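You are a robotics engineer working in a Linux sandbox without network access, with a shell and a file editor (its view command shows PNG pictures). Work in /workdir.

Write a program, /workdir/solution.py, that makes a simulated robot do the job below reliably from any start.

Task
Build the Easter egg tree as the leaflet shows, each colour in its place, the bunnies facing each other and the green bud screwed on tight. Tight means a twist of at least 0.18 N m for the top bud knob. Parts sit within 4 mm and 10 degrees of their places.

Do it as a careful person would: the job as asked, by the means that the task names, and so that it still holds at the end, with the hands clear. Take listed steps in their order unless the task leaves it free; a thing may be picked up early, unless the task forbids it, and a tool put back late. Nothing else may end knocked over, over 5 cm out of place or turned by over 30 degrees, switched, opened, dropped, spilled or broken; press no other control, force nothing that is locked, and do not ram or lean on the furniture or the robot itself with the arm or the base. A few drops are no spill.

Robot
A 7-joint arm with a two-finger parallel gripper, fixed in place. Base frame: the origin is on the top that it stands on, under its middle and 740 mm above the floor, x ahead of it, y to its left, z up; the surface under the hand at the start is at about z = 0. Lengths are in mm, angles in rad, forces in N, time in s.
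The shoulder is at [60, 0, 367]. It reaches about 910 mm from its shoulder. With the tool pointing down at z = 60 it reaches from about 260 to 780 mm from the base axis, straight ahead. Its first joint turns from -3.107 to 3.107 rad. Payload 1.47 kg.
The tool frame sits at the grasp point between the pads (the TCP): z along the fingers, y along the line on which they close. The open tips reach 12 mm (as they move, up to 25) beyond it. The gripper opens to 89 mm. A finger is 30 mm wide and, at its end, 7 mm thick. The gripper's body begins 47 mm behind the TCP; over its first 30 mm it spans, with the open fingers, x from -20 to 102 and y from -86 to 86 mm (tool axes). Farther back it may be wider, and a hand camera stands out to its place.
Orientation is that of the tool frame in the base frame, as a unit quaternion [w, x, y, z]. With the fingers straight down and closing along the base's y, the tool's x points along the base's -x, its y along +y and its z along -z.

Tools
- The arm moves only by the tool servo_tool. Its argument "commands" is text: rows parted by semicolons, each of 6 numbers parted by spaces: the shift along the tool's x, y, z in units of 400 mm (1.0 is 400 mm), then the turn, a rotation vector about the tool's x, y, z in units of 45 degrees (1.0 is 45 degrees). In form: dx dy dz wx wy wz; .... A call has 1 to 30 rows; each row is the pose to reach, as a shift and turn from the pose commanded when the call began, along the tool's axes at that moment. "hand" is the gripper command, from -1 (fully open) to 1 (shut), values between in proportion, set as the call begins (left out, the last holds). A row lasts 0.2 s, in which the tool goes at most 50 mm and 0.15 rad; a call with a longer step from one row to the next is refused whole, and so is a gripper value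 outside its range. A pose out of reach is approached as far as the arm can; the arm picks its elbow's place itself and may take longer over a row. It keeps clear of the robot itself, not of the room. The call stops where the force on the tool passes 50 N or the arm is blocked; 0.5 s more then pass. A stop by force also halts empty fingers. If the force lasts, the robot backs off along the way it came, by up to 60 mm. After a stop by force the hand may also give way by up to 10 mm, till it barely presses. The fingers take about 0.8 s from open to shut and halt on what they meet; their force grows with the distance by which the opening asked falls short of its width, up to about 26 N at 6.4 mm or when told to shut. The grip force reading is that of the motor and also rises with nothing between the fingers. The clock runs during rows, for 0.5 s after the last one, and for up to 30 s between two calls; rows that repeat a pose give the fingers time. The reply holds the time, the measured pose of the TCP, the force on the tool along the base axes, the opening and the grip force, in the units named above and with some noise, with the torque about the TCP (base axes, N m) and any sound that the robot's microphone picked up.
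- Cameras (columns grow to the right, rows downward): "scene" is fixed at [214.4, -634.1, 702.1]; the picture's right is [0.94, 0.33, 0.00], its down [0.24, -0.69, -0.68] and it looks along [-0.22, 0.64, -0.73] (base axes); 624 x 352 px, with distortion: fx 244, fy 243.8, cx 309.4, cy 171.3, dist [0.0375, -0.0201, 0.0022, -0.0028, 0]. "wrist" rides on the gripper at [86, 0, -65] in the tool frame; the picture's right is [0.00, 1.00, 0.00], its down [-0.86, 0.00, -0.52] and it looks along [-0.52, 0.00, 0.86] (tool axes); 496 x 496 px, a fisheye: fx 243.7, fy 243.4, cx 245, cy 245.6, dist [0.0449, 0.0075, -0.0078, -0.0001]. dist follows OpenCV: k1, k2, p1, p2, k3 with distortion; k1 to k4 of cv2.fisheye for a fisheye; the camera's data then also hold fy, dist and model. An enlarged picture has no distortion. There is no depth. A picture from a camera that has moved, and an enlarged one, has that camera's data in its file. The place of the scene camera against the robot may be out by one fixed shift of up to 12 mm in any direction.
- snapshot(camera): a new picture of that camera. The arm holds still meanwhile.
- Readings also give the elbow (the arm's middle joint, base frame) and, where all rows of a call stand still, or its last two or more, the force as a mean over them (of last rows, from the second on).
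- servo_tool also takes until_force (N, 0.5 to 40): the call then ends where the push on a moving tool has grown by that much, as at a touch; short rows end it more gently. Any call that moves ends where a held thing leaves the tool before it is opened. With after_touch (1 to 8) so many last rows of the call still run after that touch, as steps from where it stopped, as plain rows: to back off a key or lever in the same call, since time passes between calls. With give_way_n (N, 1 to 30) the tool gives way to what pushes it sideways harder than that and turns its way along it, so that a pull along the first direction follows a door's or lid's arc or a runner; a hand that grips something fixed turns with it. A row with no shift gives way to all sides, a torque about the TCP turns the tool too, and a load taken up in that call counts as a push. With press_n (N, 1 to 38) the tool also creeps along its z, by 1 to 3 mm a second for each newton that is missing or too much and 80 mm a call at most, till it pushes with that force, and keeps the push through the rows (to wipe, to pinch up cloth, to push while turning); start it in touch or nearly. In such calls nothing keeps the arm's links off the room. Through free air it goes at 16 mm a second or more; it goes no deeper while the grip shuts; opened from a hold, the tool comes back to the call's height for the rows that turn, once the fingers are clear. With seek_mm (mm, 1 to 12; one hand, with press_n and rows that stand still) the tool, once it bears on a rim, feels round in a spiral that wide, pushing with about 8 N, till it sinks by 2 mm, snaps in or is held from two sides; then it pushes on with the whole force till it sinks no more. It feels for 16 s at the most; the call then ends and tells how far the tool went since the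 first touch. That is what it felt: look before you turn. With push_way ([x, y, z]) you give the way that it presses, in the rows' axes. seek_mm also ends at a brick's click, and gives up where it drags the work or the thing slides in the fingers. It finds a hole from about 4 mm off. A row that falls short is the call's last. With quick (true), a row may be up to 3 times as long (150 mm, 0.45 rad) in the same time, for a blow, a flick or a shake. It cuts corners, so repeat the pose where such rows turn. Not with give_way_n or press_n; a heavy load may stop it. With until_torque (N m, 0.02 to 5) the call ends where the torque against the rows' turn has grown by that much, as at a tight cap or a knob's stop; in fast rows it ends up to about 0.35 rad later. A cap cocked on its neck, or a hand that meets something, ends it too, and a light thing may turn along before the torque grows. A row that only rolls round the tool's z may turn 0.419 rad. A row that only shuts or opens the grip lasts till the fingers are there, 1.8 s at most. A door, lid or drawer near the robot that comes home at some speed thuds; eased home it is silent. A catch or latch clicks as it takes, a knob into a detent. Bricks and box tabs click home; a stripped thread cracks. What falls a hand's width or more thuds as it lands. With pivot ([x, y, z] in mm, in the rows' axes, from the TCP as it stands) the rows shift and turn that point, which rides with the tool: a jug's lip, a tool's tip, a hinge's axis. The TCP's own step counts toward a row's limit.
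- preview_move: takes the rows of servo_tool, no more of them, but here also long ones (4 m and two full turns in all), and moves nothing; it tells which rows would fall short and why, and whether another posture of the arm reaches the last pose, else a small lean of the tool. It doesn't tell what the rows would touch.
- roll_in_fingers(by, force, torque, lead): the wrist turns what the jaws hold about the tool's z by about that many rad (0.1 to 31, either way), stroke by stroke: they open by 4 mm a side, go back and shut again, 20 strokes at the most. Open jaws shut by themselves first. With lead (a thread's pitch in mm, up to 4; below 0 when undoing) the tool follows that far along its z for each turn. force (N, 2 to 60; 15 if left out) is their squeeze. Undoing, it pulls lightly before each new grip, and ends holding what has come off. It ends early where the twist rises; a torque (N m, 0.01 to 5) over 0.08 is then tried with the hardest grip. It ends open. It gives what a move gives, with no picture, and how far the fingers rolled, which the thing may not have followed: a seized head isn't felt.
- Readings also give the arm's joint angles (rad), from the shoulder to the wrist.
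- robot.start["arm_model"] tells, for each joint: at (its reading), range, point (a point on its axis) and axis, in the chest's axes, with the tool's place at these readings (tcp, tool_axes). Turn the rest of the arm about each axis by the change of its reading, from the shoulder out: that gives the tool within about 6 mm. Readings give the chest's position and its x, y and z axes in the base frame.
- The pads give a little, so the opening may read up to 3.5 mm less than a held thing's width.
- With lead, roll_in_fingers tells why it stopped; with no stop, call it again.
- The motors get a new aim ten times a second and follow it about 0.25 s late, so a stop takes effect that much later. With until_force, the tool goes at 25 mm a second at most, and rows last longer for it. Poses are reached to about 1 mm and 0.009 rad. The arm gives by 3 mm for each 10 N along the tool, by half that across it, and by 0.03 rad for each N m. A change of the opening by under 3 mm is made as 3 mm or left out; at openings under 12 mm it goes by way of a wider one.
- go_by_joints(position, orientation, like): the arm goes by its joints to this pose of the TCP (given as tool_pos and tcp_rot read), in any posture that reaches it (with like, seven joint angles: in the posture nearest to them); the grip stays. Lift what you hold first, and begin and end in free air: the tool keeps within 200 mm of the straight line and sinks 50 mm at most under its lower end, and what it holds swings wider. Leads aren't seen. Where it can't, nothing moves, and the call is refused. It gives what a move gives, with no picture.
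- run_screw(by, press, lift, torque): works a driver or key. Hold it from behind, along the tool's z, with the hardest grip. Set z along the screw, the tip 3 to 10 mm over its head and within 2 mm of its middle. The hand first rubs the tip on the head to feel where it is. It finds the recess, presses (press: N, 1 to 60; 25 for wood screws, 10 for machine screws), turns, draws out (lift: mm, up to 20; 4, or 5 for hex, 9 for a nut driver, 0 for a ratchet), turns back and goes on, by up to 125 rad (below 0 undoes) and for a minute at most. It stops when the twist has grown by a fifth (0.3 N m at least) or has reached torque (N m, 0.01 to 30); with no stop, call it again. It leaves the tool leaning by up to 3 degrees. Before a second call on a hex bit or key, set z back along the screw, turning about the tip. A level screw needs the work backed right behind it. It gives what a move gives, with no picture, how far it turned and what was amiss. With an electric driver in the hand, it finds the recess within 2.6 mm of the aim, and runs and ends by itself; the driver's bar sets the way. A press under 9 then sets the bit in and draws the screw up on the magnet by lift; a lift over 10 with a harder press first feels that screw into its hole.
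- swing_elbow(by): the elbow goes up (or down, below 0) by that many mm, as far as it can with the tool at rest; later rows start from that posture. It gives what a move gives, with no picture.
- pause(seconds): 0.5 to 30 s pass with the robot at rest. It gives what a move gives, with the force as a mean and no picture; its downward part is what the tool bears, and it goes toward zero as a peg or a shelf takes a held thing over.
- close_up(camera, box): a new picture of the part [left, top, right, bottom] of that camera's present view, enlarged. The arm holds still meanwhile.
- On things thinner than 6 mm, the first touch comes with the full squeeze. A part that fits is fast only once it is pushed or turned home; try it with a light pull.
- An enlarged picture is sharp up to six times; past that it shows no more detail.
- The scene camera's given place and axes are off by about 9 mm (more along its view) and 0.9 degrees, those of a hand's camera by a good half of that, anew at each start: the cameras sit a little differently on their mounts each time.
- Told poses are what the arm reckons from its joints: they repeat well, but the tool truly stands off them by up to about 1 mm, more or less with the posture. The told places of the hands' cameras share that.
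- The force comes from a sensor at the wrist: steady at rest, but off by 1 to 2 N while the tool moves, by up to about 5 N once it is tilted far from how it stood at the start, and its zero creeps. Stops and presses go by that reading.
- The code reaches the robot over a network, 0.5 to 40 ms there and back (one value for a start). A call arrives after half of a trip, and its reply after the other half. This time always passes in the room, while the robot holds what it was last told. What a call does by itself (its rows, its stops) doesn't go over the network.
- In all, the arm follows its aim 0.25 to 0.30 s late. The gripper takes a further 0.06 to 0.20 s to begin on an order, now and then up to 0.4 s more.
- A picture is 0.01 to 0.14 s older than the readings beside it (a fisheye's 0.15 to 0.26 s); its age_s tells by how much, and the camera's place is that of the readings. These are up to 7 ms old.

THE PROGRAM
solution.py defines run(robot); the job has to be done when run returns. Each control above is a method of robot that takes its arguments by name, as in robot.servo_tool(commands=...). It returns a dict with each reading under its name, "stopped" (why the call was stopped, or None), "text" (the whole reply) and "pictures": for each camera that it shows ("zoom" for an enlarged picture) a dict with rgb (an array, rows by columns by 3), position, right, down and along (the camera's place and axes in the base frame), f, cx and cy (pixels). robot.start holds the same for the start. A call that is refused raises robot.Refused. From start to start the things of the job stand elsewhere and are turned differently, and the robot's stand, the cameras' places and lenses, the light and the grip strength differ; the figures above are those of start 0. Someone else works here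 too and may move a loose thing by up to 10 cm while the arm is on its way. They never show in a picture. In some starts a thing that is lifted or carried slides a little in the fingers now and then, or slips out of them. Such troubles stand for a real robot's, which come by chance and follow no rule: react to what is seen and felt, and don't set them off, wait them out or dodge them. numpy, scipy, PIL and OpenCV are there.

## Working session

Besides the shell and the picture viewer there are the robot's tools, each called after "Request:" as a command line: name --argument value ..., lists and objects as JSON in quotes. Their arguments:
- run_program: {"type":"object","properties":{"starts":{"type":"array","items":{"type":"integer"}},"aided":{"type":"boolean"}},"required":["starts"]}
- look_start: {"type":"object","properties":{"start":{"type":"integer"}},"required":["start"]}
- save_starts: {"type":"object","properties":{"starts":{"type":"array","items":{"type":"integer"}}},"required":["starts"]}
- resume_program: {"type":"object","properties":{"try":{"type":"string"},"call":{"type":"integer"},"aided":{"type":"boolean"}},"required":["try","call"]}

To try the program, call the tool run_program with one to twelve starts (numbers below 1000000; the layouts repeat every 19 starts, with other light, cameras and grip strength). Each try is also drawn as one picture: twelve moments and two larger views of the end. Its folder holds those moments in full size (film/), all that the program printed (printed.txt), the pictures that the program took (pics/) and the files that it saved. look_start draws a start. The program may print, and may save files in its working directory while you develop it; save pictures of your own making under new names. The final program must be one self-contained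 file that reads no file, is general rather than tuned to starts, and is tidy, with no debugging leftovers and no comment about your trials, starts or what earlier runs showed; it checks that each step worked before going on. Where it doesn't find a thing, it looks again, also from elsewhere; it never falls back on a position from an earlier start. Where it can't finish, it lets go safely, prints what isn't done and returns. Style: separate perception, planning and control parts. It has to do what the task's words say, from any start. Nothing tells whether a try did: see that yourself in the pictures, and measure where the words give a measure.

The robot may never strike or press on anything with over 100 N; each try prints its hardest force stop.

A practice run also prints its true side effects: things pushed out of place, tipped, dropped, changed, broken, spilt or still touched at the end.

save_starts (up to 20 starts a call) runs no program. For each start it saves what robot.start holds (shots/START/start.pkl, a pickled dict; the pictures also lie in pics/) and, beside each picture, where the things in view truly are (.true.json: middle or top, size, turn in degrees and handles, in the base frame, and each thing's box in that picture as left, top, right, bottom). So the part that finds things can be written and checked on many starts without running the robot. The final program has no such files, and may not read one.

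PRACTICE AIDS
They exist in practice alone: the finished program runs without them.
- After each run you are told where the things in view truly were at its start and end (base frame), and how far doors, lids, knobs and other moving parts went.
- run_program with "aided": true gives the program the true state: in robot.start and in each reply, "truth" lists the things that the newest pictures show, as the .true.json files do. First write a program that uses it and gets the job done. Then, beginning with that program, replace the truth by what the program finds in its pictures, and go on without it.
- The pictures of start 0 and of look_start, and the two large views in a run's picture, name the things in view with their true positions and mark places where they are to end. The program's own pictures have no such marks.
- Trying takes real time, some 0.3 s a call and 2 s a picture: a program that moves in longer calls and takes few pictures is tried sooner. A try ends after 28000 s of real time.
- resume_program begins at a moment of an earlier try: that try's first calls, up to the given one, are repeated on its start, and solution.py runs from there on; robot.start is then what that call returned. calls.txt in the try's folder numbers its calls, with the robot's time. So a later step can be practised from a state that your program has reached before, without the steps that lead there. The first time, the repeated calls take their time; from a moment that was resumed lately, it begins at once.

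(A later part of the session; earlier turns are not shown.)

```bash
cd /workdir; ls runs | tail -5; wc -l src/*; cat runs/046_start9/notes.txt | cut -c1-220 | head -80; cat dev/h_drop.py
```

```text
042_start8
043_start8
044_start8
045_start8
046_start9
   154 src/a_geometry.py
   189 src/b_kit.py
   723 src/c_perception.py
   474 src/d_planning.py
   208 src/e_control.py
   361 src/f_job.py
  2109 total
[27] swing_elbow None [410.1  24.5 399.7]  
[38] swing_elbow None [ 312.6 -241.5  400.3]  
[59] swing_elbow None [ -42.6 -334.7  400.5]  
[63]  #0 find_fixtures stand [-4.3  0.2 -0.1  0.   0.  -0.3] s0.90 
[63]  #1 find_fixtures stand [-4.2  0.5 -0.1 -0.1  0.  -0.3] s0.49 
[76] swing_elbow None [354.2  71.6 263.4]  
[101]  #2 calibrate stand [-0.6  0.6  1.5 -0.1 -0.   0.1] s0.95 
[101]  #9 confirm white bunny [-0.4 -0.7  0.2  0.2 -0.4 -0.4] s0.43 !
[101]  #12 confirm brown bunny [ 1.  -0.5 -1.8 -2.7 -2.   0.3] s0.39 !
[101]  #17 confirm short sleeve [-0.6  1.2 -2.4 -6.7  4.1  7.8] s0.56 !
[101]  #19 confirm short sleeve [  0.    1.6  -4.2  -9.4 -10.3  -2.2] s0.54 !
[101]  #24 confirm bud [ 0.1 -1.8  1.8 -4.9  0.3 -4.3] s0.59 !
[101]  #30 confirm pink egg [ -2.3  -1.6  -6.5 -32.6  34.6   3.3] s0.83 !
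[101]  #32 confirm pink egg [-0.5 -0.1  0.6 -2.7  1.4 -2. ] s0.60 !
[101]  #38 confirm blue egg [-1.1  0.2 -4.  -9.5 19.8  4.1] s0.75 !
[101]  #52 confirm purple egg [  2.6   3.6  -0.8 -23.3  12.6   3.4] s0.71 !
[101] LOOKED mount [-3.8 -0.7 -5.9  0.4 -0.  -0.4] found 19 of 19 ['bud']
[105] plan blue egg  c0.8 hold (0, 0, 16.5) [-56 209  30  -4 -25] [ 75 283  31 -30 -25] 
[109] swing_elbow None [ 281.  -134.7  212.1]  
[112]  #53 locate blue egg [ 0.2 -0.3  0.6 -0.   0.   0. ] s1.00 
[118]  #54 locate blue egg [-0.1  0.2 -0.2 -0.   0.   0. ] s1.00 
[121]  #55 attempt blue egg [ 0.   0.  -0.  -0.1 -0.1 -0. ] s0.98 
[121]  #56 attempt blue egg [-0.2  0.   0.1 -0.2 -1.6 -0.1] s0.98 
[121] taken gap 32.0 
[130] ODD ['heard: thud']
[131] DROPPED blue egg [132.5 270.5   0. ] from 439.9808324184626
[135] plan long sleeve  c0.0 hold (0, 0, 30) [ 88 498  42 -28   0] [ 60 490  43   0   0] 
[141]  #57 locate long sleeve [-0.7  0.4  0.   0.  -0.1 -0. ] s0.99 
[144]  #58 locate long sleeve [ 0.1  0.   0.   0.1 -0.1 -0. ] s0.97 
[147]  #59 attempt long sleeve [-0.6  0.  -0.2  0.2  0.5  0. ] s1.00 
[147]  #60 attempt long sleeve [-0.7  0.  -0.1  0.2  0.4 -0. ] s1.00 
[147] taken gap 26.8 
[149] ODD ['the forearm leant on something, up to 50 N', 'hardest press of base, trunk or arm so far: 50 N']
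[149] dropfail long sleeve Trouble('a move was stopped: stopped in row 15: the arm was blocked (forearm on something outside); the commanded pose is now the measured one')
[151] ODD ['the forearm leant on something, up to 8 N', 'hardest press of base, trunk or arm so far: 50 N']
[152] ODD ['hardest press of base, trunk or arm so far: 50 N']
[152] swing_elbow None [263.9 344.8 378.3]  
[153] ODD ['hardest press of base, trunk or arm so far: 50 N']
[153] go_by_joints None [347.4 433.9 340. ]  
[154] ODD ['hardest press of base, trunk or arm so far: 50 N']
[154] go_by_joints None [421.  447.1 333.6]  
[155] ODD ['hardest press of base, trunk or arm so far: 50 N']
[155] go_by_joints None [439.7 401.7 334.2]  
[156] ODD ['hardest press of base, trunk or arm so far: 50 N']
[156] go_by_joints None [373.  346.2 348.7]  
[157] ODD ['hardest press of base, trunk or arm so far: 50 N']
[157] go_by_joints None [235.5 296.5 379.8]  
[159] plan white bunny  c4.1 hold (3, 0, 36) [-12 237  49 -96   0] [ 90 553  49 -30   0] 
[160] ODD ['heard: thud', 'hardest press of base, trunk or arm so far: 50 N']
[162] ODD ['hardest press of base, trunk or arm so far: 50 N']
[162] TROUBLE in take there is no free route
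[162] dropfail white bunny Trouble('there is no free route')
[164] ODD ['hardest press of base, trunk or arm so far: 50 N']
[166] plan short sleeve  c0.6 hold (0, 0, 15) [ 93 413  30  -3 -25] [ 90 467  30 -15 -25] 
[167] ODD ['hardest press of base, trunk or arm so far: 50 N']
[169] ODD ['hardest press of base, trunk or arm so far: 50 N']
[171]  #61 locate short sleeve [-0.1  0.7 -0.1  0.1 -0.   0. ] s0.94 
[172] ODD ['hardest press of base, trunk or arm so far: 50 N']
[173] ODD ['hardest press of base, trunk or arm so far: 50 N']
[174] ODD ['hardest press of base, trunk or arm so far: 50 N']
[175] ODD ['hardest press of base, trunk or arm so far: 50 N']
[176] ODD ['hardest press of base, trunk or arm so far: 50 N']
[177]  #62 locate short sleeve [-0.1 -0.2 -0.2  0.1  0.   0. ] s0.91 
[178] ODD ['hardest press of base, trunk or arm so far: 50 N']
[179] ODD ['hardest press of base, trunk or arm so far: 50 N']
[180]  #63 attempt short sleeve [ 0.1  0.   0.2  0.2 -0.2  0. ] s0.71 
[180]  #64 attempt short sleeve [-0.9  0.1  0.9  0.1  4.   0.1] s0.95 
[180] SLID short sleeve 1.7 mm 4.1 deg s0.85
[180] taken gap 28.0 
[182] ODD ['hardest press of base, trunk or arm so far: 50 N']
[183] ODD ["out of reach, approached as far as the arm can: row 2 (row 2: the arm would meet the robot's body; short by 1.0 mm and 0.052 rad)", 'hardest press of base, trunk or arm so far: 50 N']
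[183] dropfail short sleeve Trouble('a move fell short')
[191] ODD ['hardest press of base, trunk or arm so far: 50 N']
[193] plan brown bunny  c12.3 hold (3, 0, 36) [ -2 296  45 -55  45] [  16  342   45 -106   45] !
[194] ODD ['heard: thud', 'hardest press of base, trunk or arm so far: 50 N']
[196] ODD ['hardest press of base, trunk or arm so far: 50 N']
[197] ODD ['hardest press of base, trunk or arm so far: 50 N']
[199]  #65 locate brown bunny [ 0.4  0.8 -0.3  0.  -0.1  0.5] s0.75 
[200] ODD ['hardest press of base, trunk or arm so far: 50 N']
[201] ODD ['hardest press of base, trunk or arm so far: 50 N']

DROPS = [('blue egg', 65), ('long sleeve', 65), ('white bunny', 65), ('short sleeve', 70), ('brown bunny', -45), ('purple egg', 60), ('tulip', 70)]
def DEV_HOOK(job):
    job.look_round(); arm, scene = job.arm, job.scene; job.setbacks = 1
    for name, tilt in DROPS:
        try:
            part = next(p for p in scene.loose if p.kind.name == name and not hasattr(p, 'dropped')); space = job.space(part)
            spots = space.free_spots(part.kind, part.centre); spots = sorted(spots, key=lambda s: -min(space.room.table.margin(s), 200))
            t = job.choose(transfers(space, part, waiting_poses(part.kind, spots[0], 0), 40, (0, -25) if tilt > 0 else (45,))); job.take(t)
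            p = to_polar(t.goal @ t.grasp); p[2] = 46; p[4] = 65 if tilt > 0 else -30
            for spin in (p[3], 0, 90, -90):
                p[3] = spin
                if arm.try_travel(job.space(), from_polar(p)): break
            held = arm.held; arm.held = None; arm.set_gap(arm.gap + 12); arm.line_to(shift(0, 0, 60) @ arm.tool)
            p = Thing(held.kind, t.goal); p.dropped = 1; scene.loose.append(p); note('DROPPED', name, t.goal[:3, 3], 'from', arm.tool[2, 3])
        except Exception as e: note('dropfail', name, repr(e))
    job.SETBACKS_IN_A_ROW = 4; job.setbacks = 0
    job.run()
```

```bash
cd /workdir; cat src/e_control.py
```

```text
# ======================================================================================
# Control
# ======================================================================================


class Trouble(Exception):
    """A move or a check went otherwise than planned."""


class Arm:
    """Moves the hand and takes its pictures. tool is the hand's pose, in the frame that the pictures are told in."""

    ROWS_A_CALL = 20

    def __init__(self, robot):
        self.robot, self.camera = robot, Camera()
        self.offset = np.zeros(3)
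        self.held, self.grip_gap, self.release_gap = None, 0.0, 0.0
        self.read(robot.start)
        self.lens = self.wide_view().picture

    def read(self, reply):
        w, x, y, z = reply["tcp_rot"]
        self.told = np.array(reply["tool_pos"], float)
        self.tool = pose(self.told + self.offset, Rotation.from_quat([x, y, z, w]).as_matrix())
        self.joints = np.array(reply["joint angles"], float)
        self.gap, self.force, self.torque = reply["finger_gap"], np.array(reply["contact_force"]), np.array(reply["ft_torque"])
        return reply

    @property
    def polar(self):
        polar, winding = to_polar(self.tool), np.degrees(self.joints[6] + self.joints[4] * np.cos(self.joints[5]))
        polar[3] = wrap(polar[3] + winding) - winding
        return polar

    @property
    def load(self):
        return moved_balls(self.held.pose, part_balls(self.held.kind)) if self.held else None

    # ---- Pictures -------------------------------------------------------------------------------

    def note_view(self, picture):
        view = View(self.camera, picture, self.gap, self.held)
        self.tool, self.offset = view.tool, view.tool[:3, 3] - self.told
        return view

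    def wide_view(self):
        return self.note_view(self.robot.snapshot(camera="wrist")["pictures"]["wrist"])

    def enlarged_view(self, centre, half):
        size = np.array(self.lens["rgb"].shape[1::-1])
        centre = np.clip(centre, half + 1, size - half - 1)
        box = [int(value) for value in np.r_[centre - half, centre + half]]
        return self.note_view(self.robot.close_up(camera="wrist", box=box)["pictures"]["zoom"])

    def view_of(self, points, margin=6):
        """An enlarged view that takes in these points of the base frame."""
        local = apply(inv(self.tool @ self.camera.mount), points)
        pixels = project(self.lens, np.vstack([local + sign * margin * axis for sign in (-1, 1) for axis in np.eye(3)[:2]]))
        return self.enlarged_view((pixels.min(0) + pixels.max(0)) / 2, np.clip(np.ptp(pixels, axis=0).max() / 2, 42, 120))

    # ---- Moves ----------------------------------------------------------------------------------

    @staticmethod
    def rows(moves):
        vectors = np.array([to_vector(move) for move in moves])
        for last, this in itertools.pairwise(vectors[:, 3:]):
            if norm(this - last) > np.pi:  # past half a turn, the turn goes on the same way
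                this -= 2 * np.pi * unit(this)
        return ";".join(" ".join(f"{value:.6f}" for value in row) for row in vectors / np.repeat([400, np.pi / 4], 3))

    def command(self, name, **arguments):
        """Calls one of the robot's moving controls; returns why it was stopped, if it was."""
        try:
            reply = self.read(getattr(self.robot, name)(**arguments))
        except self.robot.Refused as refusal:
            raise Trouble(f"a move was refused: {refusal}") from refusal
        if self.held and (self.gap < self.grip_gap - 5 or "left the tool" in (reply["stopped"] or "")):
            lost, self.held = self.held, None
            raise Trouble(f"the {lost.kind.name} has slipped out of the hand")
        return reply["stopped"]

    def servo(self, moves, **options):
        """Runs moves that are given in the tool's frame."""
        return self.command("servo_tool", commands=self.rows(moves), **options)

    def follow(self, tools, **options):
        """Goes through poses in free air and comes to rest at the last."""
        for first in range(0, len(tools), self.ROWS_A_CALL):
            part = tools[first:first + self.ROWS_A_CALL]
            stopped = self.servo([inv(self.tool) @ tool for tool in part + part[-1:] * 2], **options)
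            if stopped:
                raise Trouble(f"a move was stopped: {stopped}")
            if norm(self.tool[:3, 3] - part[-1][:3, 3]) > 6:
                raise Trouble("a move fell short")

    def line_to(self, tool, step=12.0, **options):
        change = to_vector(inv(self.tool) @ tool)
        count = int(max(norm(change[:3]) / step, norm(change[3:]) / 0.06)) + 1
        self.follow([self.tool @ from_vector(change * (i + 1) / count) for i in range(count)], **options)

    def settle_at(self, tool):
        """Goes the short way to a pose. The arm ignores tiny steps, so each correction is a small hop."""
        self.line_to(tool, 6)
        for _ in range(3):
            miss = to_vector(inv(tool) @ self.tool)
            if norm(self.tool[:2, 3] - tool[:2, 3]) > 0.25 or np.degrees(norm(miss[3:])) > 0.3:
                self.follow([shift(0, 0, 2.5) @ tool, tool])

    def raise_elbow(self):
        """The elbow drifts as the arm moves; this brings it back to where the planner expects it."""
        plain = likely_posture(self.tool)
        drop = 0 if plain is None else skeleton(plain)[1][2] - skeleton(self.joints)[1][2]
        if drop > 20:
            self.command("swing_elbow", by=float(drop))

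    def can_follow(self, places, then=()):
        """Whether the arm can go through these polar places and then through those poses."""
        tools = [tool for a, b in itertools.pairwise([self.polar, *places]) for tool in polar_line(a, b, 160, 40)]
        try:
            reply = self.robot.preview_move(commands=self.rows([inv(self.tool) @ tool for tool in [*tools, *then]]))
        except self.robot.Refused:
            return False
        return "would fall short" not in reply

    def try_sweep(self, places, then=()):
        """Goes through polar places if they, and after them the poses of then, are in reach; returns whether it did."""
        possible = self.can_follow(places, then)
        if possible:
            legs = [polar_line(a, b, 32, 7) for a, b in itertools.pairwise([self.polar, *places])]
            tools = [tool for leg in legs for tool in leg + leg[-1:]]
            for first in range(0, len(tools), self.ROWS_A_CALL):
                self.follow(tools[first:first + self.ROWS_A_CALL])
                self.raise_elbow()
        return possible

    def take_route(self, space, goal, then=()):
        """Goes to a polar place on a free route; returns whether it did."""
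        options = routes(space, self.polar, goal, self.gap, self.load)
        return any(self.try_sweep(places, then) for places in itertools.islice(options, 6))

    def unwind(self, space):
        """Rises into free air and, if the arm has wound itself up, takes it by its joints to a plain posture."""
        azimuth, radius, _, spin, tilt, _ = self.polar
        hubs = [(azimuth, np.clip(radius, 345, 400), 380, spin, np.clip(tilt, -10, 31), 0),
                (azimuth, 400, 340, np.clip(spin, -120, 120), 0, 0), (azimuth, 450, 330, spin, tilt, 0),
                (0.7 * azimuth, 400, 380, spin / 2, tilt / 2, 0)]
        if not any(self.take_route(space, np.array(hub)) for hub in hubs) and self.tool[2, 3] < 280:
            raise Trouble("there is no way up")
        for attempt in range(4):
            if abs(self.joints[[2, 4]]).max() < 1.3:
                return
            with contextlib.suppress(Trouble):
                for chain in unwinding_ways(space, self.joints, self.gap, self.load)[attempt:attempt + 1]:
                    for joints in chain:
                        tool = tool_at(joints)
                        x, y, z, w = Rotation.from_matrix(tool[:3, :3]).as_quat()
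                        self.command("go_by_joints", position=tool[:3, 3].tolist(), orientation=[w, x, y, z], like=joints.tolist())

    def try_travel(self, space, tool, then=()):
        """Goes to a pose on a free route, if need be unwinding the wrist on the way; returns whether it did."""
        if abs(self.joints[4]) < 2.3 and self.take_route(space, to_polar(tool), then):
            return True
        self.unwind(space)
        return self.take_route(space, to_polar(tool), then)

    def travel(self, space, tool, then=()):
        if not self.try_travel(space, tool, then):
            raise Trouble("there is no free route")

    def feel(self, way, steps, force, **options):
        """Goes along a way of the base frame in these steps till something resists; returns whether it did."""
        along = self.tool[:3, :3].T @ way
        for first in range(0, len(steps), 28):
            distances = np.cumsum(steps[first:first + 28])
            if self.servo([pose(along * distance) for distance in distances], until_force=force, **options):
                return True
        return False

    def twist(self):
        """Grips hard, turns on a little about the tool's axis and opens again; returns the torque that held against it."""
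        gap, readings = self.gap, []
        for _ in range(3):
            self.servo([UPRIGHT] * 2)
            readings.append(self.torque @ self.tool[:3, 2])
        self.set_gap(0)
        for _ in range(8):
            self.servo([turn("z", 1.5)])
            readings.append(self.torque @ self.tool[:3, 2])
        self.set_gap(gap)
        return np.mean(readings[:3]) - np.mean(readings[-5:])

    @contextlib.contextmanager
    def way_back(self):
        """If what follows goes wrong, the hand comes straight back to where it is now."""
        tool, gap = self.tool, self.gap
        try:
            yield
        except Trouble:
            if not self.held:
                self.set_gap(max(gap, self.gap))
            self.line_to(tool, 5)
            raise

    def set_gap(self, gap):
        self.servo([UPRIGHT] * 3, hand=float(np.clip(1 - 2 * gap / WIDEST_GAP, -1, 1)))
```

```bash
cd /workdir; cat runs/046_start9/notes.txt | grep -v "ODD \['hardest" | cut -c1-220 | sed -n 50,140p; cat runs/046_start9/printed.txt | tail; ls runs/046_start9
```

```text
[180]  #64 attempt short sleeve [-0.9  0.1  0.9  0.1  4.   0.1] s0.95 
[180] SLID short sleeve 1.7 mm 4.1 deg s0.85
[180] taken gap 28.0 
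[183] ODD ["out of reach, approached as far as the arm can: row 2 (row 2: the arm would meet the robot's body; short by 1.0 mm and 0.052 rad)", 'hardest press of base, trunk or arm so far: 50 N']
[183] dropfail short sleeve Trouble('a move fell short')
[193] plan brown bunny  c12.3 hold (3, 0, 36) [ -2 296  45 -55  45] [  16  342   45 -106   45] !
[194] ODD ['heard: thud', 'hardest press of base, trunk or arm so far: 50 N']
[199]  #65 locate brown bunny [ 0.4  0.8 -0.3  0.  -0.1  0.5] s0.75 
[205]  #66 locate brown bunny [ 0.1  0.1  0.4 -0.  -0.1 -0.5] s0.83 
[206] TROUBLE in command the short sleeve has slipped out of the hand
[208] dropfail brown bunny Trouble('the short sleeve has slipped out of the hand')
[212] plan purple egg  c0.8 hold (0, 0, 16.5) [-37 242  30  22 -25] [-45 343  31  30 -25] 
[217]  #67 locate purple egg [-14.1   5.6   0.6  -0.    0.    0. ] s1.00 !
[223]  #68 locate purple egg [-0.   0.   0.1 -0.1  0.   0. ] s0.99 
[226]  #69 attempt purple egg [ 0.4  0.  -0.2  0.  -0.5 -0. ] s0.90 
[226]  #70 attempt purple egg [ 0.3  0.  -0.1  0.  -2.4 -0. ] s0.89 
[226] taken gap 32.0 
[230] DROPPED purple egg [ 300.4 -240.4    0. ] from 106.4253341428839
[233] swing_elbow None [ 305.1 -244.1  381.1]  
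[234] go_by_joints None [ 275.6 -236.6  250.7]  
[235] go_by_joints None [ 267.3 -185.9  179. ]  
[236] go_by_joints None [ 303.2 -142.2  185.8]  
[237] go_by_joints None [ 349.2 -138.7  262.8]  
[238] go_by_joints None [ 367.5 -156.2  380.1]  
[240] plan tulip  c1.0 hold (0, 0, 23.7) [ 25 432  35 -25   0] [ 90 490  37 -30   0] 
[245]  #71 locate tulip [ 0.3  0.7  0.4 -0.   0.1 -0. ] s0.88 
[250]  #72 locate tulip [-0.1  0.  -0.  -0.   0.1 -0. ] s0.88 
[253]  #73 attempt tulip [ 0.   0.  -0.1  0.1 -0.3 -0. ] s0.88 
[253]  #74 attempt tulip [-0.   0.  -0.2  0.1 -0.6  0. ] s0.87 
[253] taken gap 32.0 
[257] swing_elbow None [ 61.  490.1  46.5]  
[259] DROPPED tulip [ 60. 490.   0.] from 105.73094312146388
[265] swing_elbow None [ -0.2 345.7 400.9]  
[276] swing_elbow None [275.7 276.6 400.1]  
[287] swing_elbow None [409.9  25.5 400.4]  
[305]  #75 track_stand stand [ 0.4  0.3 -0.2  0.  -0.  -0. ] s0.92 
[305]  #82 confirm white bunny [ -6.4  -4.  -18.4  -0.7   5.3   1.6] s0.51 !
[305]  #84 confirm white bunny [ 1.8  0.3 12.6  7.6  7.8  1.9] s0.55 !
[305]  #86 confirm white bunny [-0.8  0.4  3.9 -0.7  2.8 -0.5] s0.48 !
[305]  #88 confirm white bunny [-2.7  0.4 -3.3  0.7  6.5  0.1] s0.46 !
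[305]  #90 confirm white bunny [-3.3 -1.4 -2.6  5.7  6.7 -2.6] s0.42 !
[305]  #92 confirm white bunny [-1.2  0.4 -1.3  3.9  6.3  1.3] s0.43 !
[305]  #96 confirm brown bunny [-0.1 -1.1 -3.4 -2.6  0.6  1.6] s0.58 !
[305]  #101 confirm short sleeve [ 0.   1.2 -2.7 -7.   1.5 -1.9] s0.50 !
[305]  #107 confirm bud [-0.1 -1.1  1.8 -6.8 -6.4 -7.7] s0.61 !
[305]  #113 confirm pink egg [ 0.  -0.  -0.4 -0.6 -1.7 -0.1] s0.27 !
[305]  #123 confirm yellow egg [  4.3   0.1   0.5   6.7 -36.5   2. ] s0.99 !
[305]  #134 confirm purple egg [  4.4  -0.8  -2.1 -14.9   0.2  -3.2] s0.78 !
[325] swing_elbow None [168.5 152.8 161.9]  
[327] swing_elbow None [176.7 146.2 161.5]  
[337] swing_elbow None [275.6 269.6 379.7]  
[346] swing_elbow None [ 260.3 -221.2  196.6]  
[352]  #141 confirm white bunny [ -6.4  -4.  -18.4  -0.7   5.3   1.6] s0.51 !
[352]  #143 confirm white bunny [ 1.8  0.3 12.6  7.6  7.8  1.9] s0.55 !
[352]  #145 confirm white bunny [-0.8  0.4  3.9 -0.7  2.8 -0.5] s0.48 !
[352]  #147 confirm white bunny [-2.7  0.4 -3.3  0.7  6.5  0.1] s0.46 !
[352]  #149 confirm white bunny [-3.3 -1.4 -2.6  5.7  6.7 -2.6] s0.42 !
[352]  #151 confirm white bunny [-1.2  0.4 -1.3  3.9  6.3  1.3] s0.43 !
[352]  #155 confirm brown bunny [-0.1 -1.1 -3.4 -2.6  0.6  1.6] s0.58 !
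[352]  #159 confirm short sleeve [ 0.5 -0.5 -1.3  4.   3.9  2.4] s0.41 !
[352]  #161 confirm short sleeve [-0.2 -0.1 -0.   0.3  3.9  3.3] s0.36 !
[352]  #164 confirm tulip [-1.  -0.5  3.1 -9.7 12.2 -1.1] s0.79 !
[352]  #168 confirm bud [-0.1 -1.1  1.8 -6.8 -6.4 -7.7] s0.61 !
[352]  #171 confirm pink egg [ -0.7  -2.4  -1.6 -19.6  12.8  -9.1] s0.67 !
[352]  #173 confirm pink egg [  1.1   2.2  -2.3  21.8 -22.5 -14.6] s0.63 !
[352]  #185 confirm yellow egg [  4.3   0.1   0.5   6.7 -36.5   2. ] s0.99 !
[352]  #196 confirm purple egg [  4.4  -0.8  -2.1 -14.9   0.2  -3.2] s0.78 !
[352] LOOKED mount [-3.8 -0.7 -5.9  0.4 -0.  -0.4] found 19 of 19 ['tulip', 'bud', 'blue egg']
[352] TROUBLE in choose there is no way up
[353] TROUBLE in look_round there is no way up
[354] TROUBLE in look_round there is no way up
[355] TROUBLE in look_round there is no way up
Setback: there is no way up.
Setback: there is no way up.
Setback: there is no way up.
Setback: there is no way up.
Not done: tulip, tulip, white bunny, brown bunny, short sleeve, long branch, pink egg, pink egg, blue egg, blue egg, long sleeve, medium branch, yellow egg, yellow egg, long sleeve, short branch, bud, purple egg, purple egg, tightening the bud
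355 calls 97 pics 228s (robot 152s)
calls.txt
film
film.png
log.pkl
notes.txt
pics
printed.txt
solution.py
```

```bash
cd /workdir; cat src/d_planning.py
```

```text
# ======================================================================================
# Planning
# ======================================================================================

# ---- The arm ------------------------------------------------------------------------------------

UP = np.array([0.0, 0.0, 1.0])
DOWN = pose(rotation=np.diag([1.0, -1.0, -1.0]))
SHOULDER = np.array([60.0, 0.0, 367.0])
UPPER_ARM, FOREARM, WRIST_TO_TOOL = np.array([[52.5, 0, 293], [-77.5, 0, 342.5], [-76, 0, 247]])
JOINT_LIMITS = np.array([[-3.05, -2.02, -3.05, -0.05, -3.05, -1.65, -3.05], [3.05, 2.05, 3.05, 3.15, 3.05, 3.1, 3.05]])


def from_polar(polar):
    """The tool's pose for (azimuth, radius, height, spin, tilt, roll) about the arm's first axis.

    With no spin the camera is on the far side of the hand; with a tilt above 0 it is raised.
    """
    azimuth, radius, height, spin, tilt, roll = polar
    return (pose(FIRST_AXIS) @ turn("z", azimuth) @ shift(radius, 0, height)
            @ turn("z", spin) @ DOWN @ turn("y", tilt) @ turn("x", roll))


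def to_polar(tool):
    offset = tool[:3, 3] - FIRST_AXIS
    azimuth = heading(offset)
    spin, tilt, roll = Rotation.from_matrix((DOWN @ turn("z", -azimuth) @ tool)[:3, :3]).as_euler("ZYX", degrees=True)
    return np.array([azimuth, norm(offset[:2]), offset[2], -spin, tilt, roll])


def polar_line(start, end, step, angle_step):
    """Poses evenly spaced from one polar place to another, without the first."""
    probe = [from_polar(polar) for polar in np.linspace(start, end, 7)]
    moves = np.array([to_vector(inv(a) @ b) for a, b in zip(probe, probe[1:])])
    count = 6 * max(norm(moves[:, :3], axis=1).max() / step, np.degrees(norm(moves[:, 3:], axis=1).max()) / angle_step)
    return [from_polar(polar) for polar in np.linspace(start, end, int(count) + 2)[1:]]


def joint_turns(axis, angles):
    return Rotation.from_rotvec(np.multiply.outer(angles, np.eye(3)[axis])).as_matrix()


def postures(tool):
    """Joint angles (rad) that put the tool there with the arm off the pole, for a range of angles of the last joint."""
    last = np.linspace(-3, 3, 61)
    wrist = tool[:3, :3] @ np.diag([-1.0, -1.0, 1.0]) @ joint_turns(2, -last)
    reach = tool[:3, 3] - wrist @ WRIST_TO_TOOL - SHOULDER
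    line, upper, fore = unit(reach), norm(UPPER_ARM), norm(FOREARM)
    bend = ((reach * reach).sum(1) - upper**2 - fore**2) / (2 * upper * fore)
    elbow = np.arccos(bend.clip(-1, 1)) + np.arctan2(*UPPER_ARM[::2]) - np.arctan2(*FOREARM[::2])
    span = UPPER_ARM + joint_turns(1, elbow) @ FOREARM
    lean = np.arctan2(span[:, 0], span[:, 2])
    along = (line * wrist[:, :, 1]).sum(1)
    across = wrist[:, :, 1] - along[:, None] * line
    swivel = -along / np.tan(elbow - lean) / (norm(across, axis=1) + 1e-9)
    found = []
    for side in (1, -1):
        out = (swivel[:, None] * unit(across)
               + side * np.sqrt((1 - swivel**2).clip(0))[:, None] * np.cross(line, unit(across)))
        arm = np.stack([out, np.cross(line, out), line], -1) @ joint_turns(1, -lean)
        rest = (arm @ joint_turns(1, elbow)).transpose(0, 2, 1) @ wrist
        spine = np.r_[np.linspace(0 * reach, arm @ UPPER_ARM, 4), np.linspace(arm @ UPPER_ARM, reach, 6)] + SHOULDER
        off_pole = norm(spine[..., :2] - POLE, axis=-1).min(0) > 115
        for sign in (1, -1):
            joints = np.c_[np.arctan2(sign * arm[:, 1, 2], sign * arm[:, 0, 2]), sign * np.arccos(arm[:, 2, 2].clip(-1, 1)),
                           np.arctan2(sign * arm[:, 2, 1], -sign * arm[:, 2, 0]), elbow,
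                           np.arctan2(-rest[:, 0, 1], rest[:, 1, 1]), np.arctan2(-rest[:, 2, 0], rest[:, 2, 2]), last]
            found.append(joints[(abs(bend) < 1) & (abs(swivel) < 1) & off_pole])
    joints = np.vstack(found)
    return joints[((joints > JOINT_LIMITS[0]) & (joints < JOINT_LIMITS[1])).all(1)]


def swivel(joints):
    """How far the elbow is swung out of the upright plane, as the joints show it."""
    return np.degrees(np.hypot(joints[..., 2], joints[..., 4] / 2))


def likely_posture(tool):
    """The posture with the elbow most nearly up, or None if the tool's pose is out of reach."""
    joints = postures(tool)
    joints = joints[abs(wrap(np.degrees(joints[:, 0]) - heading(tool[:3, 3] - FIRST_AXIS))) < 110]
    return joints[swivel(joints).argmin()] if len(joints) else None


def skeleton(joints):
    """The turns of all links, and the places of the elbow and the wrist."""
    turns = list(itertools.accumulate((joint_turns(2 - i % 2, angle) for i, angle in enumerate(joints)), np.matmul))
    elbow = SHOULDER + turns[2] @ UPPER_ARM
    return turns, elbow, elbow + turns[3] @ FOREARM


def tool_at(joints):
    turns, _, wrist = skeleton(joints)
    return pose(wrist + turns[5] @ WRIST_TO_TOOL, turns[6] * [-1, -1, 1])


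def link_balls(joints):
    """Balls (x, y, z, radius) along the forearm and the wrist."""
    turns, elbow, wrist = skeleton(joints)
    flange = wrist + turns[5] @ (WRIST_TO_TOOL * [1, 0, 0])
    balls = np.r_[np.linspace([*elbow, 85], [*wrist, 65], 7), np.linspace([*wrist, 65], [*flange, 55], 3)]
    if abs(joints[5]) < 0.35:  # a nearly straight wrist may swing round to any side of the tool
        balls = np.r_[balls, moved_balls(pose(flange, turns[5]), np.c_[circle(76, n=8), np.full((8, 2), [0, 60])])]
    return balls


# ---- Keeping clear ------------------------------------------------------------------------------


def box_balls(low, high, spacing, radius=0.0):
    """Balls spread over the faces of a box."""
    axes = [np.linspace(a, b, int(np.ceil(abs(b - a) / spacing)) + 1) for a, b in zip(low, high)]
    points = np.stack(np.meshgrid(*axes), -1).reshape(-1, 3)
    points = points[(np.isclose(points, low) | np.isclose(points, high)).any(1)]
    return np.c_[points, np.full(len(points), radius)]


HOUSING_BALLS = np.vstack([
    box_balls((-19, -50, -49), (25, 50, -77), 13, 2), box_balls((-34, -48, -81), (34, 48, -145), 17, 4),
    box_balls((-52, -30, -84), (-36, 30, -114), 15, 3), np.linspace((90, 0, -78, 24), (38, 0, -125, 16), 5),
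    np.linspace((0, 0, -165, 46), (0, 0, -250, 46), 4)])
SIGHT_LINE = np.linspace((*CAMERA_MOUNT[:3, 3], 0), (26, 0, -8, 0), 12)


@functools.cache
def finger_balls(gap):
    inner, tip = gap / 2, fingertip(gap)
    knuckle = min(inner + 47, 84)
    bends = [(inner + 12, tip - 30), (inner + 22, tip - 38), (knuckle, tip - 62), (knuckle - 5, tip - 90)]
    link = np.vstack([np.linspace(a, b, 4) for a, b in zip(bends, bends[1:])])
    balls = np.vstack([box_balls((-13.5, inner + 2, tip - 2), (13.5, inner + 5, tip - 44), 6, 2),
                       box_balls((-14, inner + 11, tip - 22), (14, inner + 11, tip - 44), 9, 2),
                       [(x, y, z, 3) for x in (-16, 0, 16) for y, z in link]])
    return np.r_[balls, balls * [1, -1, 1, 1]]


def part_balls(kind):
    balls = []
    for piece in kind.blocks:
        radius = min(piece.half.min(), 8)
        local = box_balls(radius - piece.half, piece.half - radius, 12, radius)
        balls.append(np.c_[apply(piece.frame, local[:, :3]), local[:, 3]])
    return np.vstack(balls)


def moved_balls(frame, balls):
    return np.c_[apply(frame, balls[:, :3]), balls[:, 3]]


class Obstacles:
    """Distances from balls to some things, and to the walls and furniture that stand round the table."""

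    FAR, OPEN_RADIUS = 60.0, 420.0

    def __init__(self, things, table=None):
        blocks = [(thing.pose @ piece.frame, piece) for thing in things for piece in thing.kind.blocks]
        self.table = table
        self.centres = np.array([frame[:3, 3] for frame, _ in blocks])
        self.axes = np.array([frame[:3, :3] for frame, _ in blocks])
        self.halves = np.array([piece.half for _, piece in blocks])
        self.corners = np.array([piece.corner for _, piece in blocks])
        self.extents = np.einsum("bij,bj->bi", abs(self.axes), self.halves)

    def distances(self, balls):
        points, radii = balls[:, :3], balls[:, 3]
        low, high = (points - radii[:, None]).min(0) - self.FAR, (points + radii[:, None]).max(0) + self.FAR
        near = ((self.centres + self.extents > low) & (self.centres - self.extents < high)).all(1)
        nearest = np.full(len(balls), np.inf)
        if near.any():
            corners = self.corners[near, None]
            out = abs((points - self.centres[near, None]) @ self.axes[near]) - self.halves[near, None]
            x, y, z = out[..., 0] + corners, out[..., 1] + corners, out[..., 2]
            side = np.hypot(x.clip(0), y.clip(0)) + np.maximum(x, y).clip(max=0) - corners
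            nearest = (np.hypot(side.clip(0), z.clip(0)) + np.maximum(side, z).clip(max=0)).min(0)
        if self.table:
            within = self.OPEN_RADIUS - norm(points[:, :2] - FIRST_AXIS[:2], axis=1)
            nearest = np.minimum(nearest, np.maximum(self.table.margin(points) - 15, within))
        return np.minimum(nearest - radii, self.FAR)


class Space:
    """The room that the hand and the arm have among the things on the table."""

    def __init__(self, things, table):
        self.room, self.base = Obstacles(things, table), Obstacles([Thing(ROBOT_BASE, UPRIGHT)])

    def clearance(self, tool, gap, load=None, joints=None):
        """The least distance of the hand, its load (balls in the tool's frame) and the arm from anything."""
        fingers, housing = moved_balls(tool, finger_balls(round(gap))), moved_balls(tool, HOUSING_BALLS)
        hand = np.r_[fingers, housing]
        gaps = [self.room.distances(hand).min(), self.base.distances(hand).min() - 5,
                (housing[:, 2] - housing[:, 3]).min(), (fingers[:, 2] - fingers[:, 3]).min() + 12]
        if load is not None:
            load = moved_balls(tool, load)
            gaps += [self.room.distances(load).min(), self.base.distances(load).min()]
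        if joints is not None:
            links = link_balls(joints)
            gaps += [self.room.distances(links).min(), (links[:, 2] - links[:, 3]).min()]
        return min(gaps)

    def effort(self, tools, gap, least=2.0):
        """A cost for working at these poses, from tightness, awkward reach and a blocked view; None if it can't be."""
        spin = abs(to_polar(tools[0])[3])
        if spin > 166:
            return None
        tightest, strain = Obstacles.FAR, 0.0
        for i, tool in enumerate(tools):
            joints = None
            if i in (0, len(tools) - 1):
                joints = likely_posture(tool) if self.clearance(tool, gap) >= least else None
                if joints is None or swivel(joints) > 75:
                    return None
                bend = joints[5] * np.cos(joints[4])
                strain = max(strain, (swivel(joints) / 28) ** 2 + max(0, 0.9 - joints[3]) * 4 + np.clip(0.25 - bend, 0, 0.3) * 12)
            tightest = min(tightest, self.clearance(tool, gap, joints=joints))
            if tightest < least:
                return None
        sight = self.room.distances(np.vstack([moved_balls(tool, SIGHT_LINE) for tool in tools[-3:]])).min()
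        return strain + (spin / 115) ** 4 + max(0, 11 - tightest) ** 2 / 10 + np.clip(14 - sight, 0, 12) / 2

    def free_spots(self, kind, near):
        """Roomy places on the table, within easy reach, where a part of that kind can be put down."""
        spots = np.array([from_polar((azimuth, radius, 0, 0, 0, 0))[:3, 3]
                          for azimuth in range(-110, 111, 5) for radius in range(280, 600, 30)])
        balls = np.c_[spots + [0, 0, 12], np.full(len(spots), kind.radius + 20)]
        room = np.minimum(self.room.distances(balls), self.room.table.margin(spots) - kind.radius - 60)
        chosen = []
        for i in np.argsort(norm(spots - near, axis=1) / 25 + abs(norm(spots - FIRST_AXIS, axis=1) - 400) / 25 - room):
            if room[i] > 0 and all(norm(spots[i] - other) > 70 for other in chosen) and len(chosen) < 4:
                chosen.append(spots[i])
        return chosen


# ---- Routes -------------------------------------------------------------------------------------


def explore(start, goal, is_clear):
    """A free way between two hemmed-in polar places, or None: random trees grow from both till they meet."""
    chance, scale = np.random.default_rng(0), np.array([5, 1, 1, 1.2, 2.5, 2.5])
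    trees = [[[start]], [[goal]]]

    def nearest(tree, place):
        return tree[norm((np.array([path[-1] for path in tree]) - place) * scale, axis=1).argmin()]

    for attempt in range(3000):
        side = attempt % 2
        aim = trees[side][0][0] + chance.normal(0, [40, 120, 150, 50, 20, 0]) * chance.uniform(0.3, 1.3)
        aim[3] = np.clip(aim[3], -170, 170)
        path = nearest(trees[side], aim)
        path = path + [path[-1] + unit((aim - path[-1]) * scale) / scale * chance.uniform(15, 50)]
        if is_clear(*path[-2:]):
            trees[side].append(path)
            other = nearest(trees[1 - side], path[-1])
            if is_clear(path[-1], other[-1]):
                ahead, places = (path + other[::-1])[::1 - 2 * side], []
                while len(ahead) > 1:
                    ahead = ahead[next((i for i in range(len(ahead) - 1, 1, -1) if is_clear(ahead[0], ahead[i])), 1):]
                    places.append(ahead[0])
                return places
    return None


def routes(space, start, goal, gap, load=None):
    """Collision-free lists of polar places from start to goal, the plain and roomy ones first."""
    ends = [from_polar(start), from_polar(goal)]
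    end_room = [min(space.clearance(tool, gap, load, likely_posture(tool)) - 1.5, 5) for tool in ends]
    if likely_posture(ends[1]) is None or end_room[1] < -2:
        return

    @functools.cache
    def room_along(a, b, plenty):
        for tool in polar_line(np.array(a), np.array(b), 14, 4):
            needed = min([plenty] + [room + plenty / 130 * norm(tool[:2, 3] - end[:2, 3]) for room, end in zip(end_room, ends)])
            joints = likely_posture(tool)
            if joints is None or space.clearance(tool, gap, load, joints) < needed:
                return False
        return True

    def is_clear(a, b, plenty=20):
        return room_along(tuple(a), tuple(b), plenty)

    def raised(polar, height, radii=(0, 1e3)):
        return np.r_[polar[0], np.clip(polar[1], *radii), max(polar[2], height), polar[3:]]

    if is_clear(start, goal):
        yield [goal]
    for height, radii, lift in itertools.product(
            (110, 170, 240, 300, 360, 420), ((240, 650), (330, 450), (340, 350), (430, 450)), (1e3, 40)):
        up, down = ([end, raised(end, min(height, end[2] + lift)), raised(end, height, radii)] for end in (start, goal))
        legs = [(a, b) for a, b in itertools.pairwise(up + down[::-1]) if abs(b - a).max() > 0.01]
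        if all(is_clear(*leg) for leg in legs):
            yield [b for _, b in legs]
    for plenty in (18, 12, 7):
        places = explore(start, goal, functools.partial(is_clear, plenty=plenty))
        if places:
            yield places


def unwinding_ways(space, joints, gap, load=None):
    """Chains of postures in free air from a wound-up posture to a plain one, the roomiest first."""
    azimuth, _, _, spin, _, _ = to_polar(tool_at(joints))
    found = []
    for share, radius, height, fold in itertools.product((1, 0.6, 0.2), (345, 420), (380, 450), (0, 0.3, -0.3)):
        plain = likely_posture(from_polar((share * azimuth, radius, height, np.clip(spin, -120, 120), 0, 0)))
        chain = np.linspace(joints, plain, 21)
        chain[:, 3] += fold * np.sin(np.linspace(0, np.pi, 21))
        room = min(space.clearance(tool_at(posture), gap, load, posture) for posture in chain[2:])
        if room > 10:
            found.append((min(room, 40) + share - abs(fold), chain[4::4]))
    return [chain for _, chain in sorted(found, key=lambda way: -way[0])]


def viewpoint(target, distance, spin, tilt):
    """The pose of the tool from which the camera looks straight at the target."""
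    tool = from_polar((heading(target - FIRST_AXIS), 0, 0, spin, tilt, 0))
    tool[:3, 3] = target - tool[:3, :3] @ apply(CAMERA_MOUNT, (0, 0, distance))
    return tool


# ---- Grasps -------------------------------------------------------------------------------------

HOVER = 65.0  # how far from a part the hand stops to look at it
SEATING_TILTS = (-25, -12, 0, 12, 25, 35, 45, 55, 63, 72)  # further down, the camera would only graze the part's place
TABLE_TILTS = (-45, -40, -35, *SEATING_TILTS)
TABLE_GAP = 1.8  # how near the fingers may come to the table
LEANS = (0, 15, -15)  # a part that is set down leaning by so much rocks upright by itself


@dataclass(eq=False)
class Hold:
    """A place to hold a part."""

    point: tuple
    width: float
    floor: float  # how low on the part the fingers may come as it is seated
    turn: float = 0.0  # of the closing line from the part's y
    cost: float = 0.0
    pad_x: float = 0.0  # where across the pads it is best held
    pad_depth: float = 12.0  # and how far back from the fingertips
    overhang: float = 0.0  # how much wider the hand has to open to pass the rest of the part
    least_slant: float = 0.0  # of the tool to the part's axis


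def holds(kind):
    if kind in EGGS.values():
        return [Hold((0, 0, 16.5), 32.2, 2.5)]
    if kind is TULIP:
        return [Hold((0, 0, 23.7), 32, SOCKET_DEPTH + 2.5)]
    if kind is BUD:
        return [Hold((0, 0, 27), 31.2, 3, pad_depth=19)]
    if kind is SHORT_SLEEVE:
        return [Hold((0, 0, 15), 28, 2)]
    if kind is LONG_SLEEVE:
        return [Hold((0, 0, 30), 28, 3), Hold((0, 0, 38), 28, 3, cost=0.4, pad_x=-6)]
    if kind in (WHITE_BUNNY, BROWN_BUNNY):
        tail_and_belly = [Hold((-4.1, y, 22.5), 43, SOCKET_DEPTH + 2, turn=90, cost=6, overhang=14, least_slant=50)
                          for y in (-2.5, 2.5)]
        return [Hold((3, 0, 36), 14, SOCKET_DEPTH + 3), Hold((15, 0, 42.5), 14, SOCKET_DEPTH + 3, cost=4), *tail_and_belly]
    length = np.ptp(kind.points[:, 0])
    return [Hold((x, 0, 7.5), 28, 1.8, cost=abs(x) / 40) for x in (0, 25, 40, 55, 70, 85) if x < length / 2 - 20]


def pad_point(hold, rooms):
    """Where on the pad the hold goes: well inside it, with the fingers off the ground. rooms: (tilt, height) pairs."""
    tip = fingertip(hold.width)
    options = sorted(itertools.product((0, -3, 3, -6, 6, -9, 9, -11, 11), (19, 15, 12, 10, 8, 6.5, 5, 4)),
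                     key=lambda option: (option[0] - hold.pad_x) ** 2 / 2 + (hold.pad_depth - option[1]) ** 2)
    for x, depth in options:
        slopes = [(np.sin(np.radians(tilt)), np.cos(np.radians(tilt)), room) for tilt, room in rooms]
        if all((depth - 2) * cos + 13.5 * abs(sin) + x * sin + 2 <= room for sin, cos, room in slopes):
            return x, tip - depth
    return None


@dataclass(eq=False)
class Transfer:
    """A way to move a part: the tool's pose in the part's frame, the poses of the part, and the way in and out."""

    cost: float
    part: Thing
    hold: Hold
    grasp: np.ndarray
    start: np.ndarray
    goal: np.ndarray
    way_out: np.ndarray
    opening: float


def same_poses(kind, frame):
    """The poses in which a part of that kind looks the same; a round part that lies keeps its y level."""
    period = kind.period or (15 if frame[2, 2] > 0.9 else 360)
    return [frame @ turn("z", angle) for angle in np.arange(0, 360, period)]


def waiting_poses(kind, spot, lean, seat=None):
    """Standing poses on a spot; with a seat, those that are turned to the arm about as the seat is."""
    angles = np.arange(0, 360, 15)
    if kind.period and seat is not None:
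        angle = heading(seat[:2, 0]) - heading(seat[:3, 3] - FIRST_AXIS) + heading(spot - FIRST_AXIS)
        angles = [angle + play + half_turn for play in (0, -25, 25) for half_turn in range(0, 360, kind.period)]
    return [pose(spot) @ turn("z", angle) @ kind.resting(turn("y", lean)) for angle in angles]


def lying_poses(space, part, spot):
    """The poses on a spot in which a part lies as it does now and from which it is easiest to stand up."""
    kind, found = part.kind, []
    for angle in range(0, 360, 45):
        goal = pose(spot) @ turn("z", angle) @ kind.resting(pose(rotation=part.pose[:3, :3]))
        costs = [transfer.cost for lean in LEANS
                 for transfer in transfers(space, Thing(kind, goal), waiting_poses(kind, spot, lean)[::2], 40, TABLE_TILTS)]
        found += [(min(costs), goal)] if costs else []
    return [goal for _, goal in sorted(found, key=lambda option: option[0])[:3]]


def resting_places(space, held, near, gap, opening):
    """Poses on the table in which the held part can be put down, the best first: standing, or else as it hangs."""
    found = []
    for spot, standing, angle in itertools.product(space.free_spots(held.kind, near), (True, False), range(0, 360, 30)):
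        tool = pose(spot) @ turn("z", angle) @ (inv(held.pose) if standing else DOWN)
        fingers = moved_balls(tool, finger_balls(round(gap)))[:, 2].min() - 2
        tool = shift(0, 0, -min(fingers, apply(tool @ held.pose, held.kind.points)[:, 2].min())) @ tool
        effort = space.effort([tool, shift(0, 0, 50) @ tool], opening) if tool[2, 2] < -0.15 else None
        if effort is not None:
            found.append((effort + 20 * (not standing), tool @ held.pose))
    return [goal for _, goal in sorted(found, key=lambda option: option[0])[:4]]


def tilt_of(tool):
    return np.degrees(np.arctan2(tool[2, 0], -tool[2, 2]))


def transfers(space, part, goals, rise, tilts):
    """All ways to take a part and lower it by rise onto one of the goals with the tool at one of the tilts, the best first."""
    kind, itself, found = part.kind, Obstacles([part]), []
    attitude = UPRIGHT if goals[0][2, 2] > 0.995 else kind.resting(pose(rotation=goals[0][:3, :3]))
    on_table = apply(goals[0], kind.points)[:, 2].min() < 5
    for hold, flip, tilt in itertools.product(holds(kind), (0,) if part.upright and not kind.period else (0, 180), tilts):
        head_on = shift(*hold.point) @ turn("z", hold.turn + flip) @ DOWN
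        slant = wrap(tilt - tilt_of(attitude @ head_on))
        aim = head_on @ turn("y", slant)
        starts = [start for start in same_poses(kind, part.pose) if abs((start @ aim)[2, 1]) < 0.2]
        if not starts or abs((attitude @ aim)[2, 1]) > 0.2 or abs(slant) < hold.least_slant:
            continue
        first = starts[0] @ aim
        pad = pad_point(hold, [(tilt_of(first), first[2, 3] - apply(part.pose, kind.points)[:, 2].min() - TABLE_GAP),
                               (tilt, (attitude @ aim)[2, 3] - (TABLE_GAP if on_table else hold.floor))])
        if pad is None or not -50 < tilt_of(first) < 80:
            continue
        grasp = aim @ shift(-pad[0], 0, -pad[1])
        if itself.distances(moved_balls(starts[0] @ grasp, HOUSING_BALLS)).min() < 3:
            continue
        heights, width = np.linspace(0, rise, int(rise / 20) + 2), hold.width + hold.overhang
        places = [(space.effort([shift(0, 0, h) @ goal @ grasp for h in heights], width + 8), goal) for goal in goals]
        places = sorted((place for place in places if place[0] is not None), key=lambda place: place[0])
        picks = sorted(ways_in(space, starts, grasp, width), key=lambda pick: pick[0]) if places else []
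        own = hold.cost + (tilt / 35) ** 2 + (fingertip(hold.width) - pad[1] < 6) * 0.5
        found += [Transfer(own + pick[0] + place[0], part, hold, grasp, pick[1], place[1], *pick[2:])
                  for pick in picks[:3] for place in places[:3]]
    return sorted(found, key=lambda transfer: transfer.cost)


def ways_in(space, starts, grasp, width):
    """For each pose of the part that can be taken: (cost, that pose, the way out, the fingers' opening)."""
    for start in starts:
        tool = start @ grasp
        overhung = space.base.distances(np.array([[*start[:2, 3], 86, 0]]))[0] < 45
        for extra, cost in ((13, 0), (7, 1.5)):
            way = unit(UP - tool[:3, 2] * (4 if overhung else 0.5))
            effort = space.effort([pose(way * d) @ tool for d in (0, 15, 35, HOVER)], width + extra)
            if effort is not None:
                yield effort + cost, start, way, width + extra
                break
```

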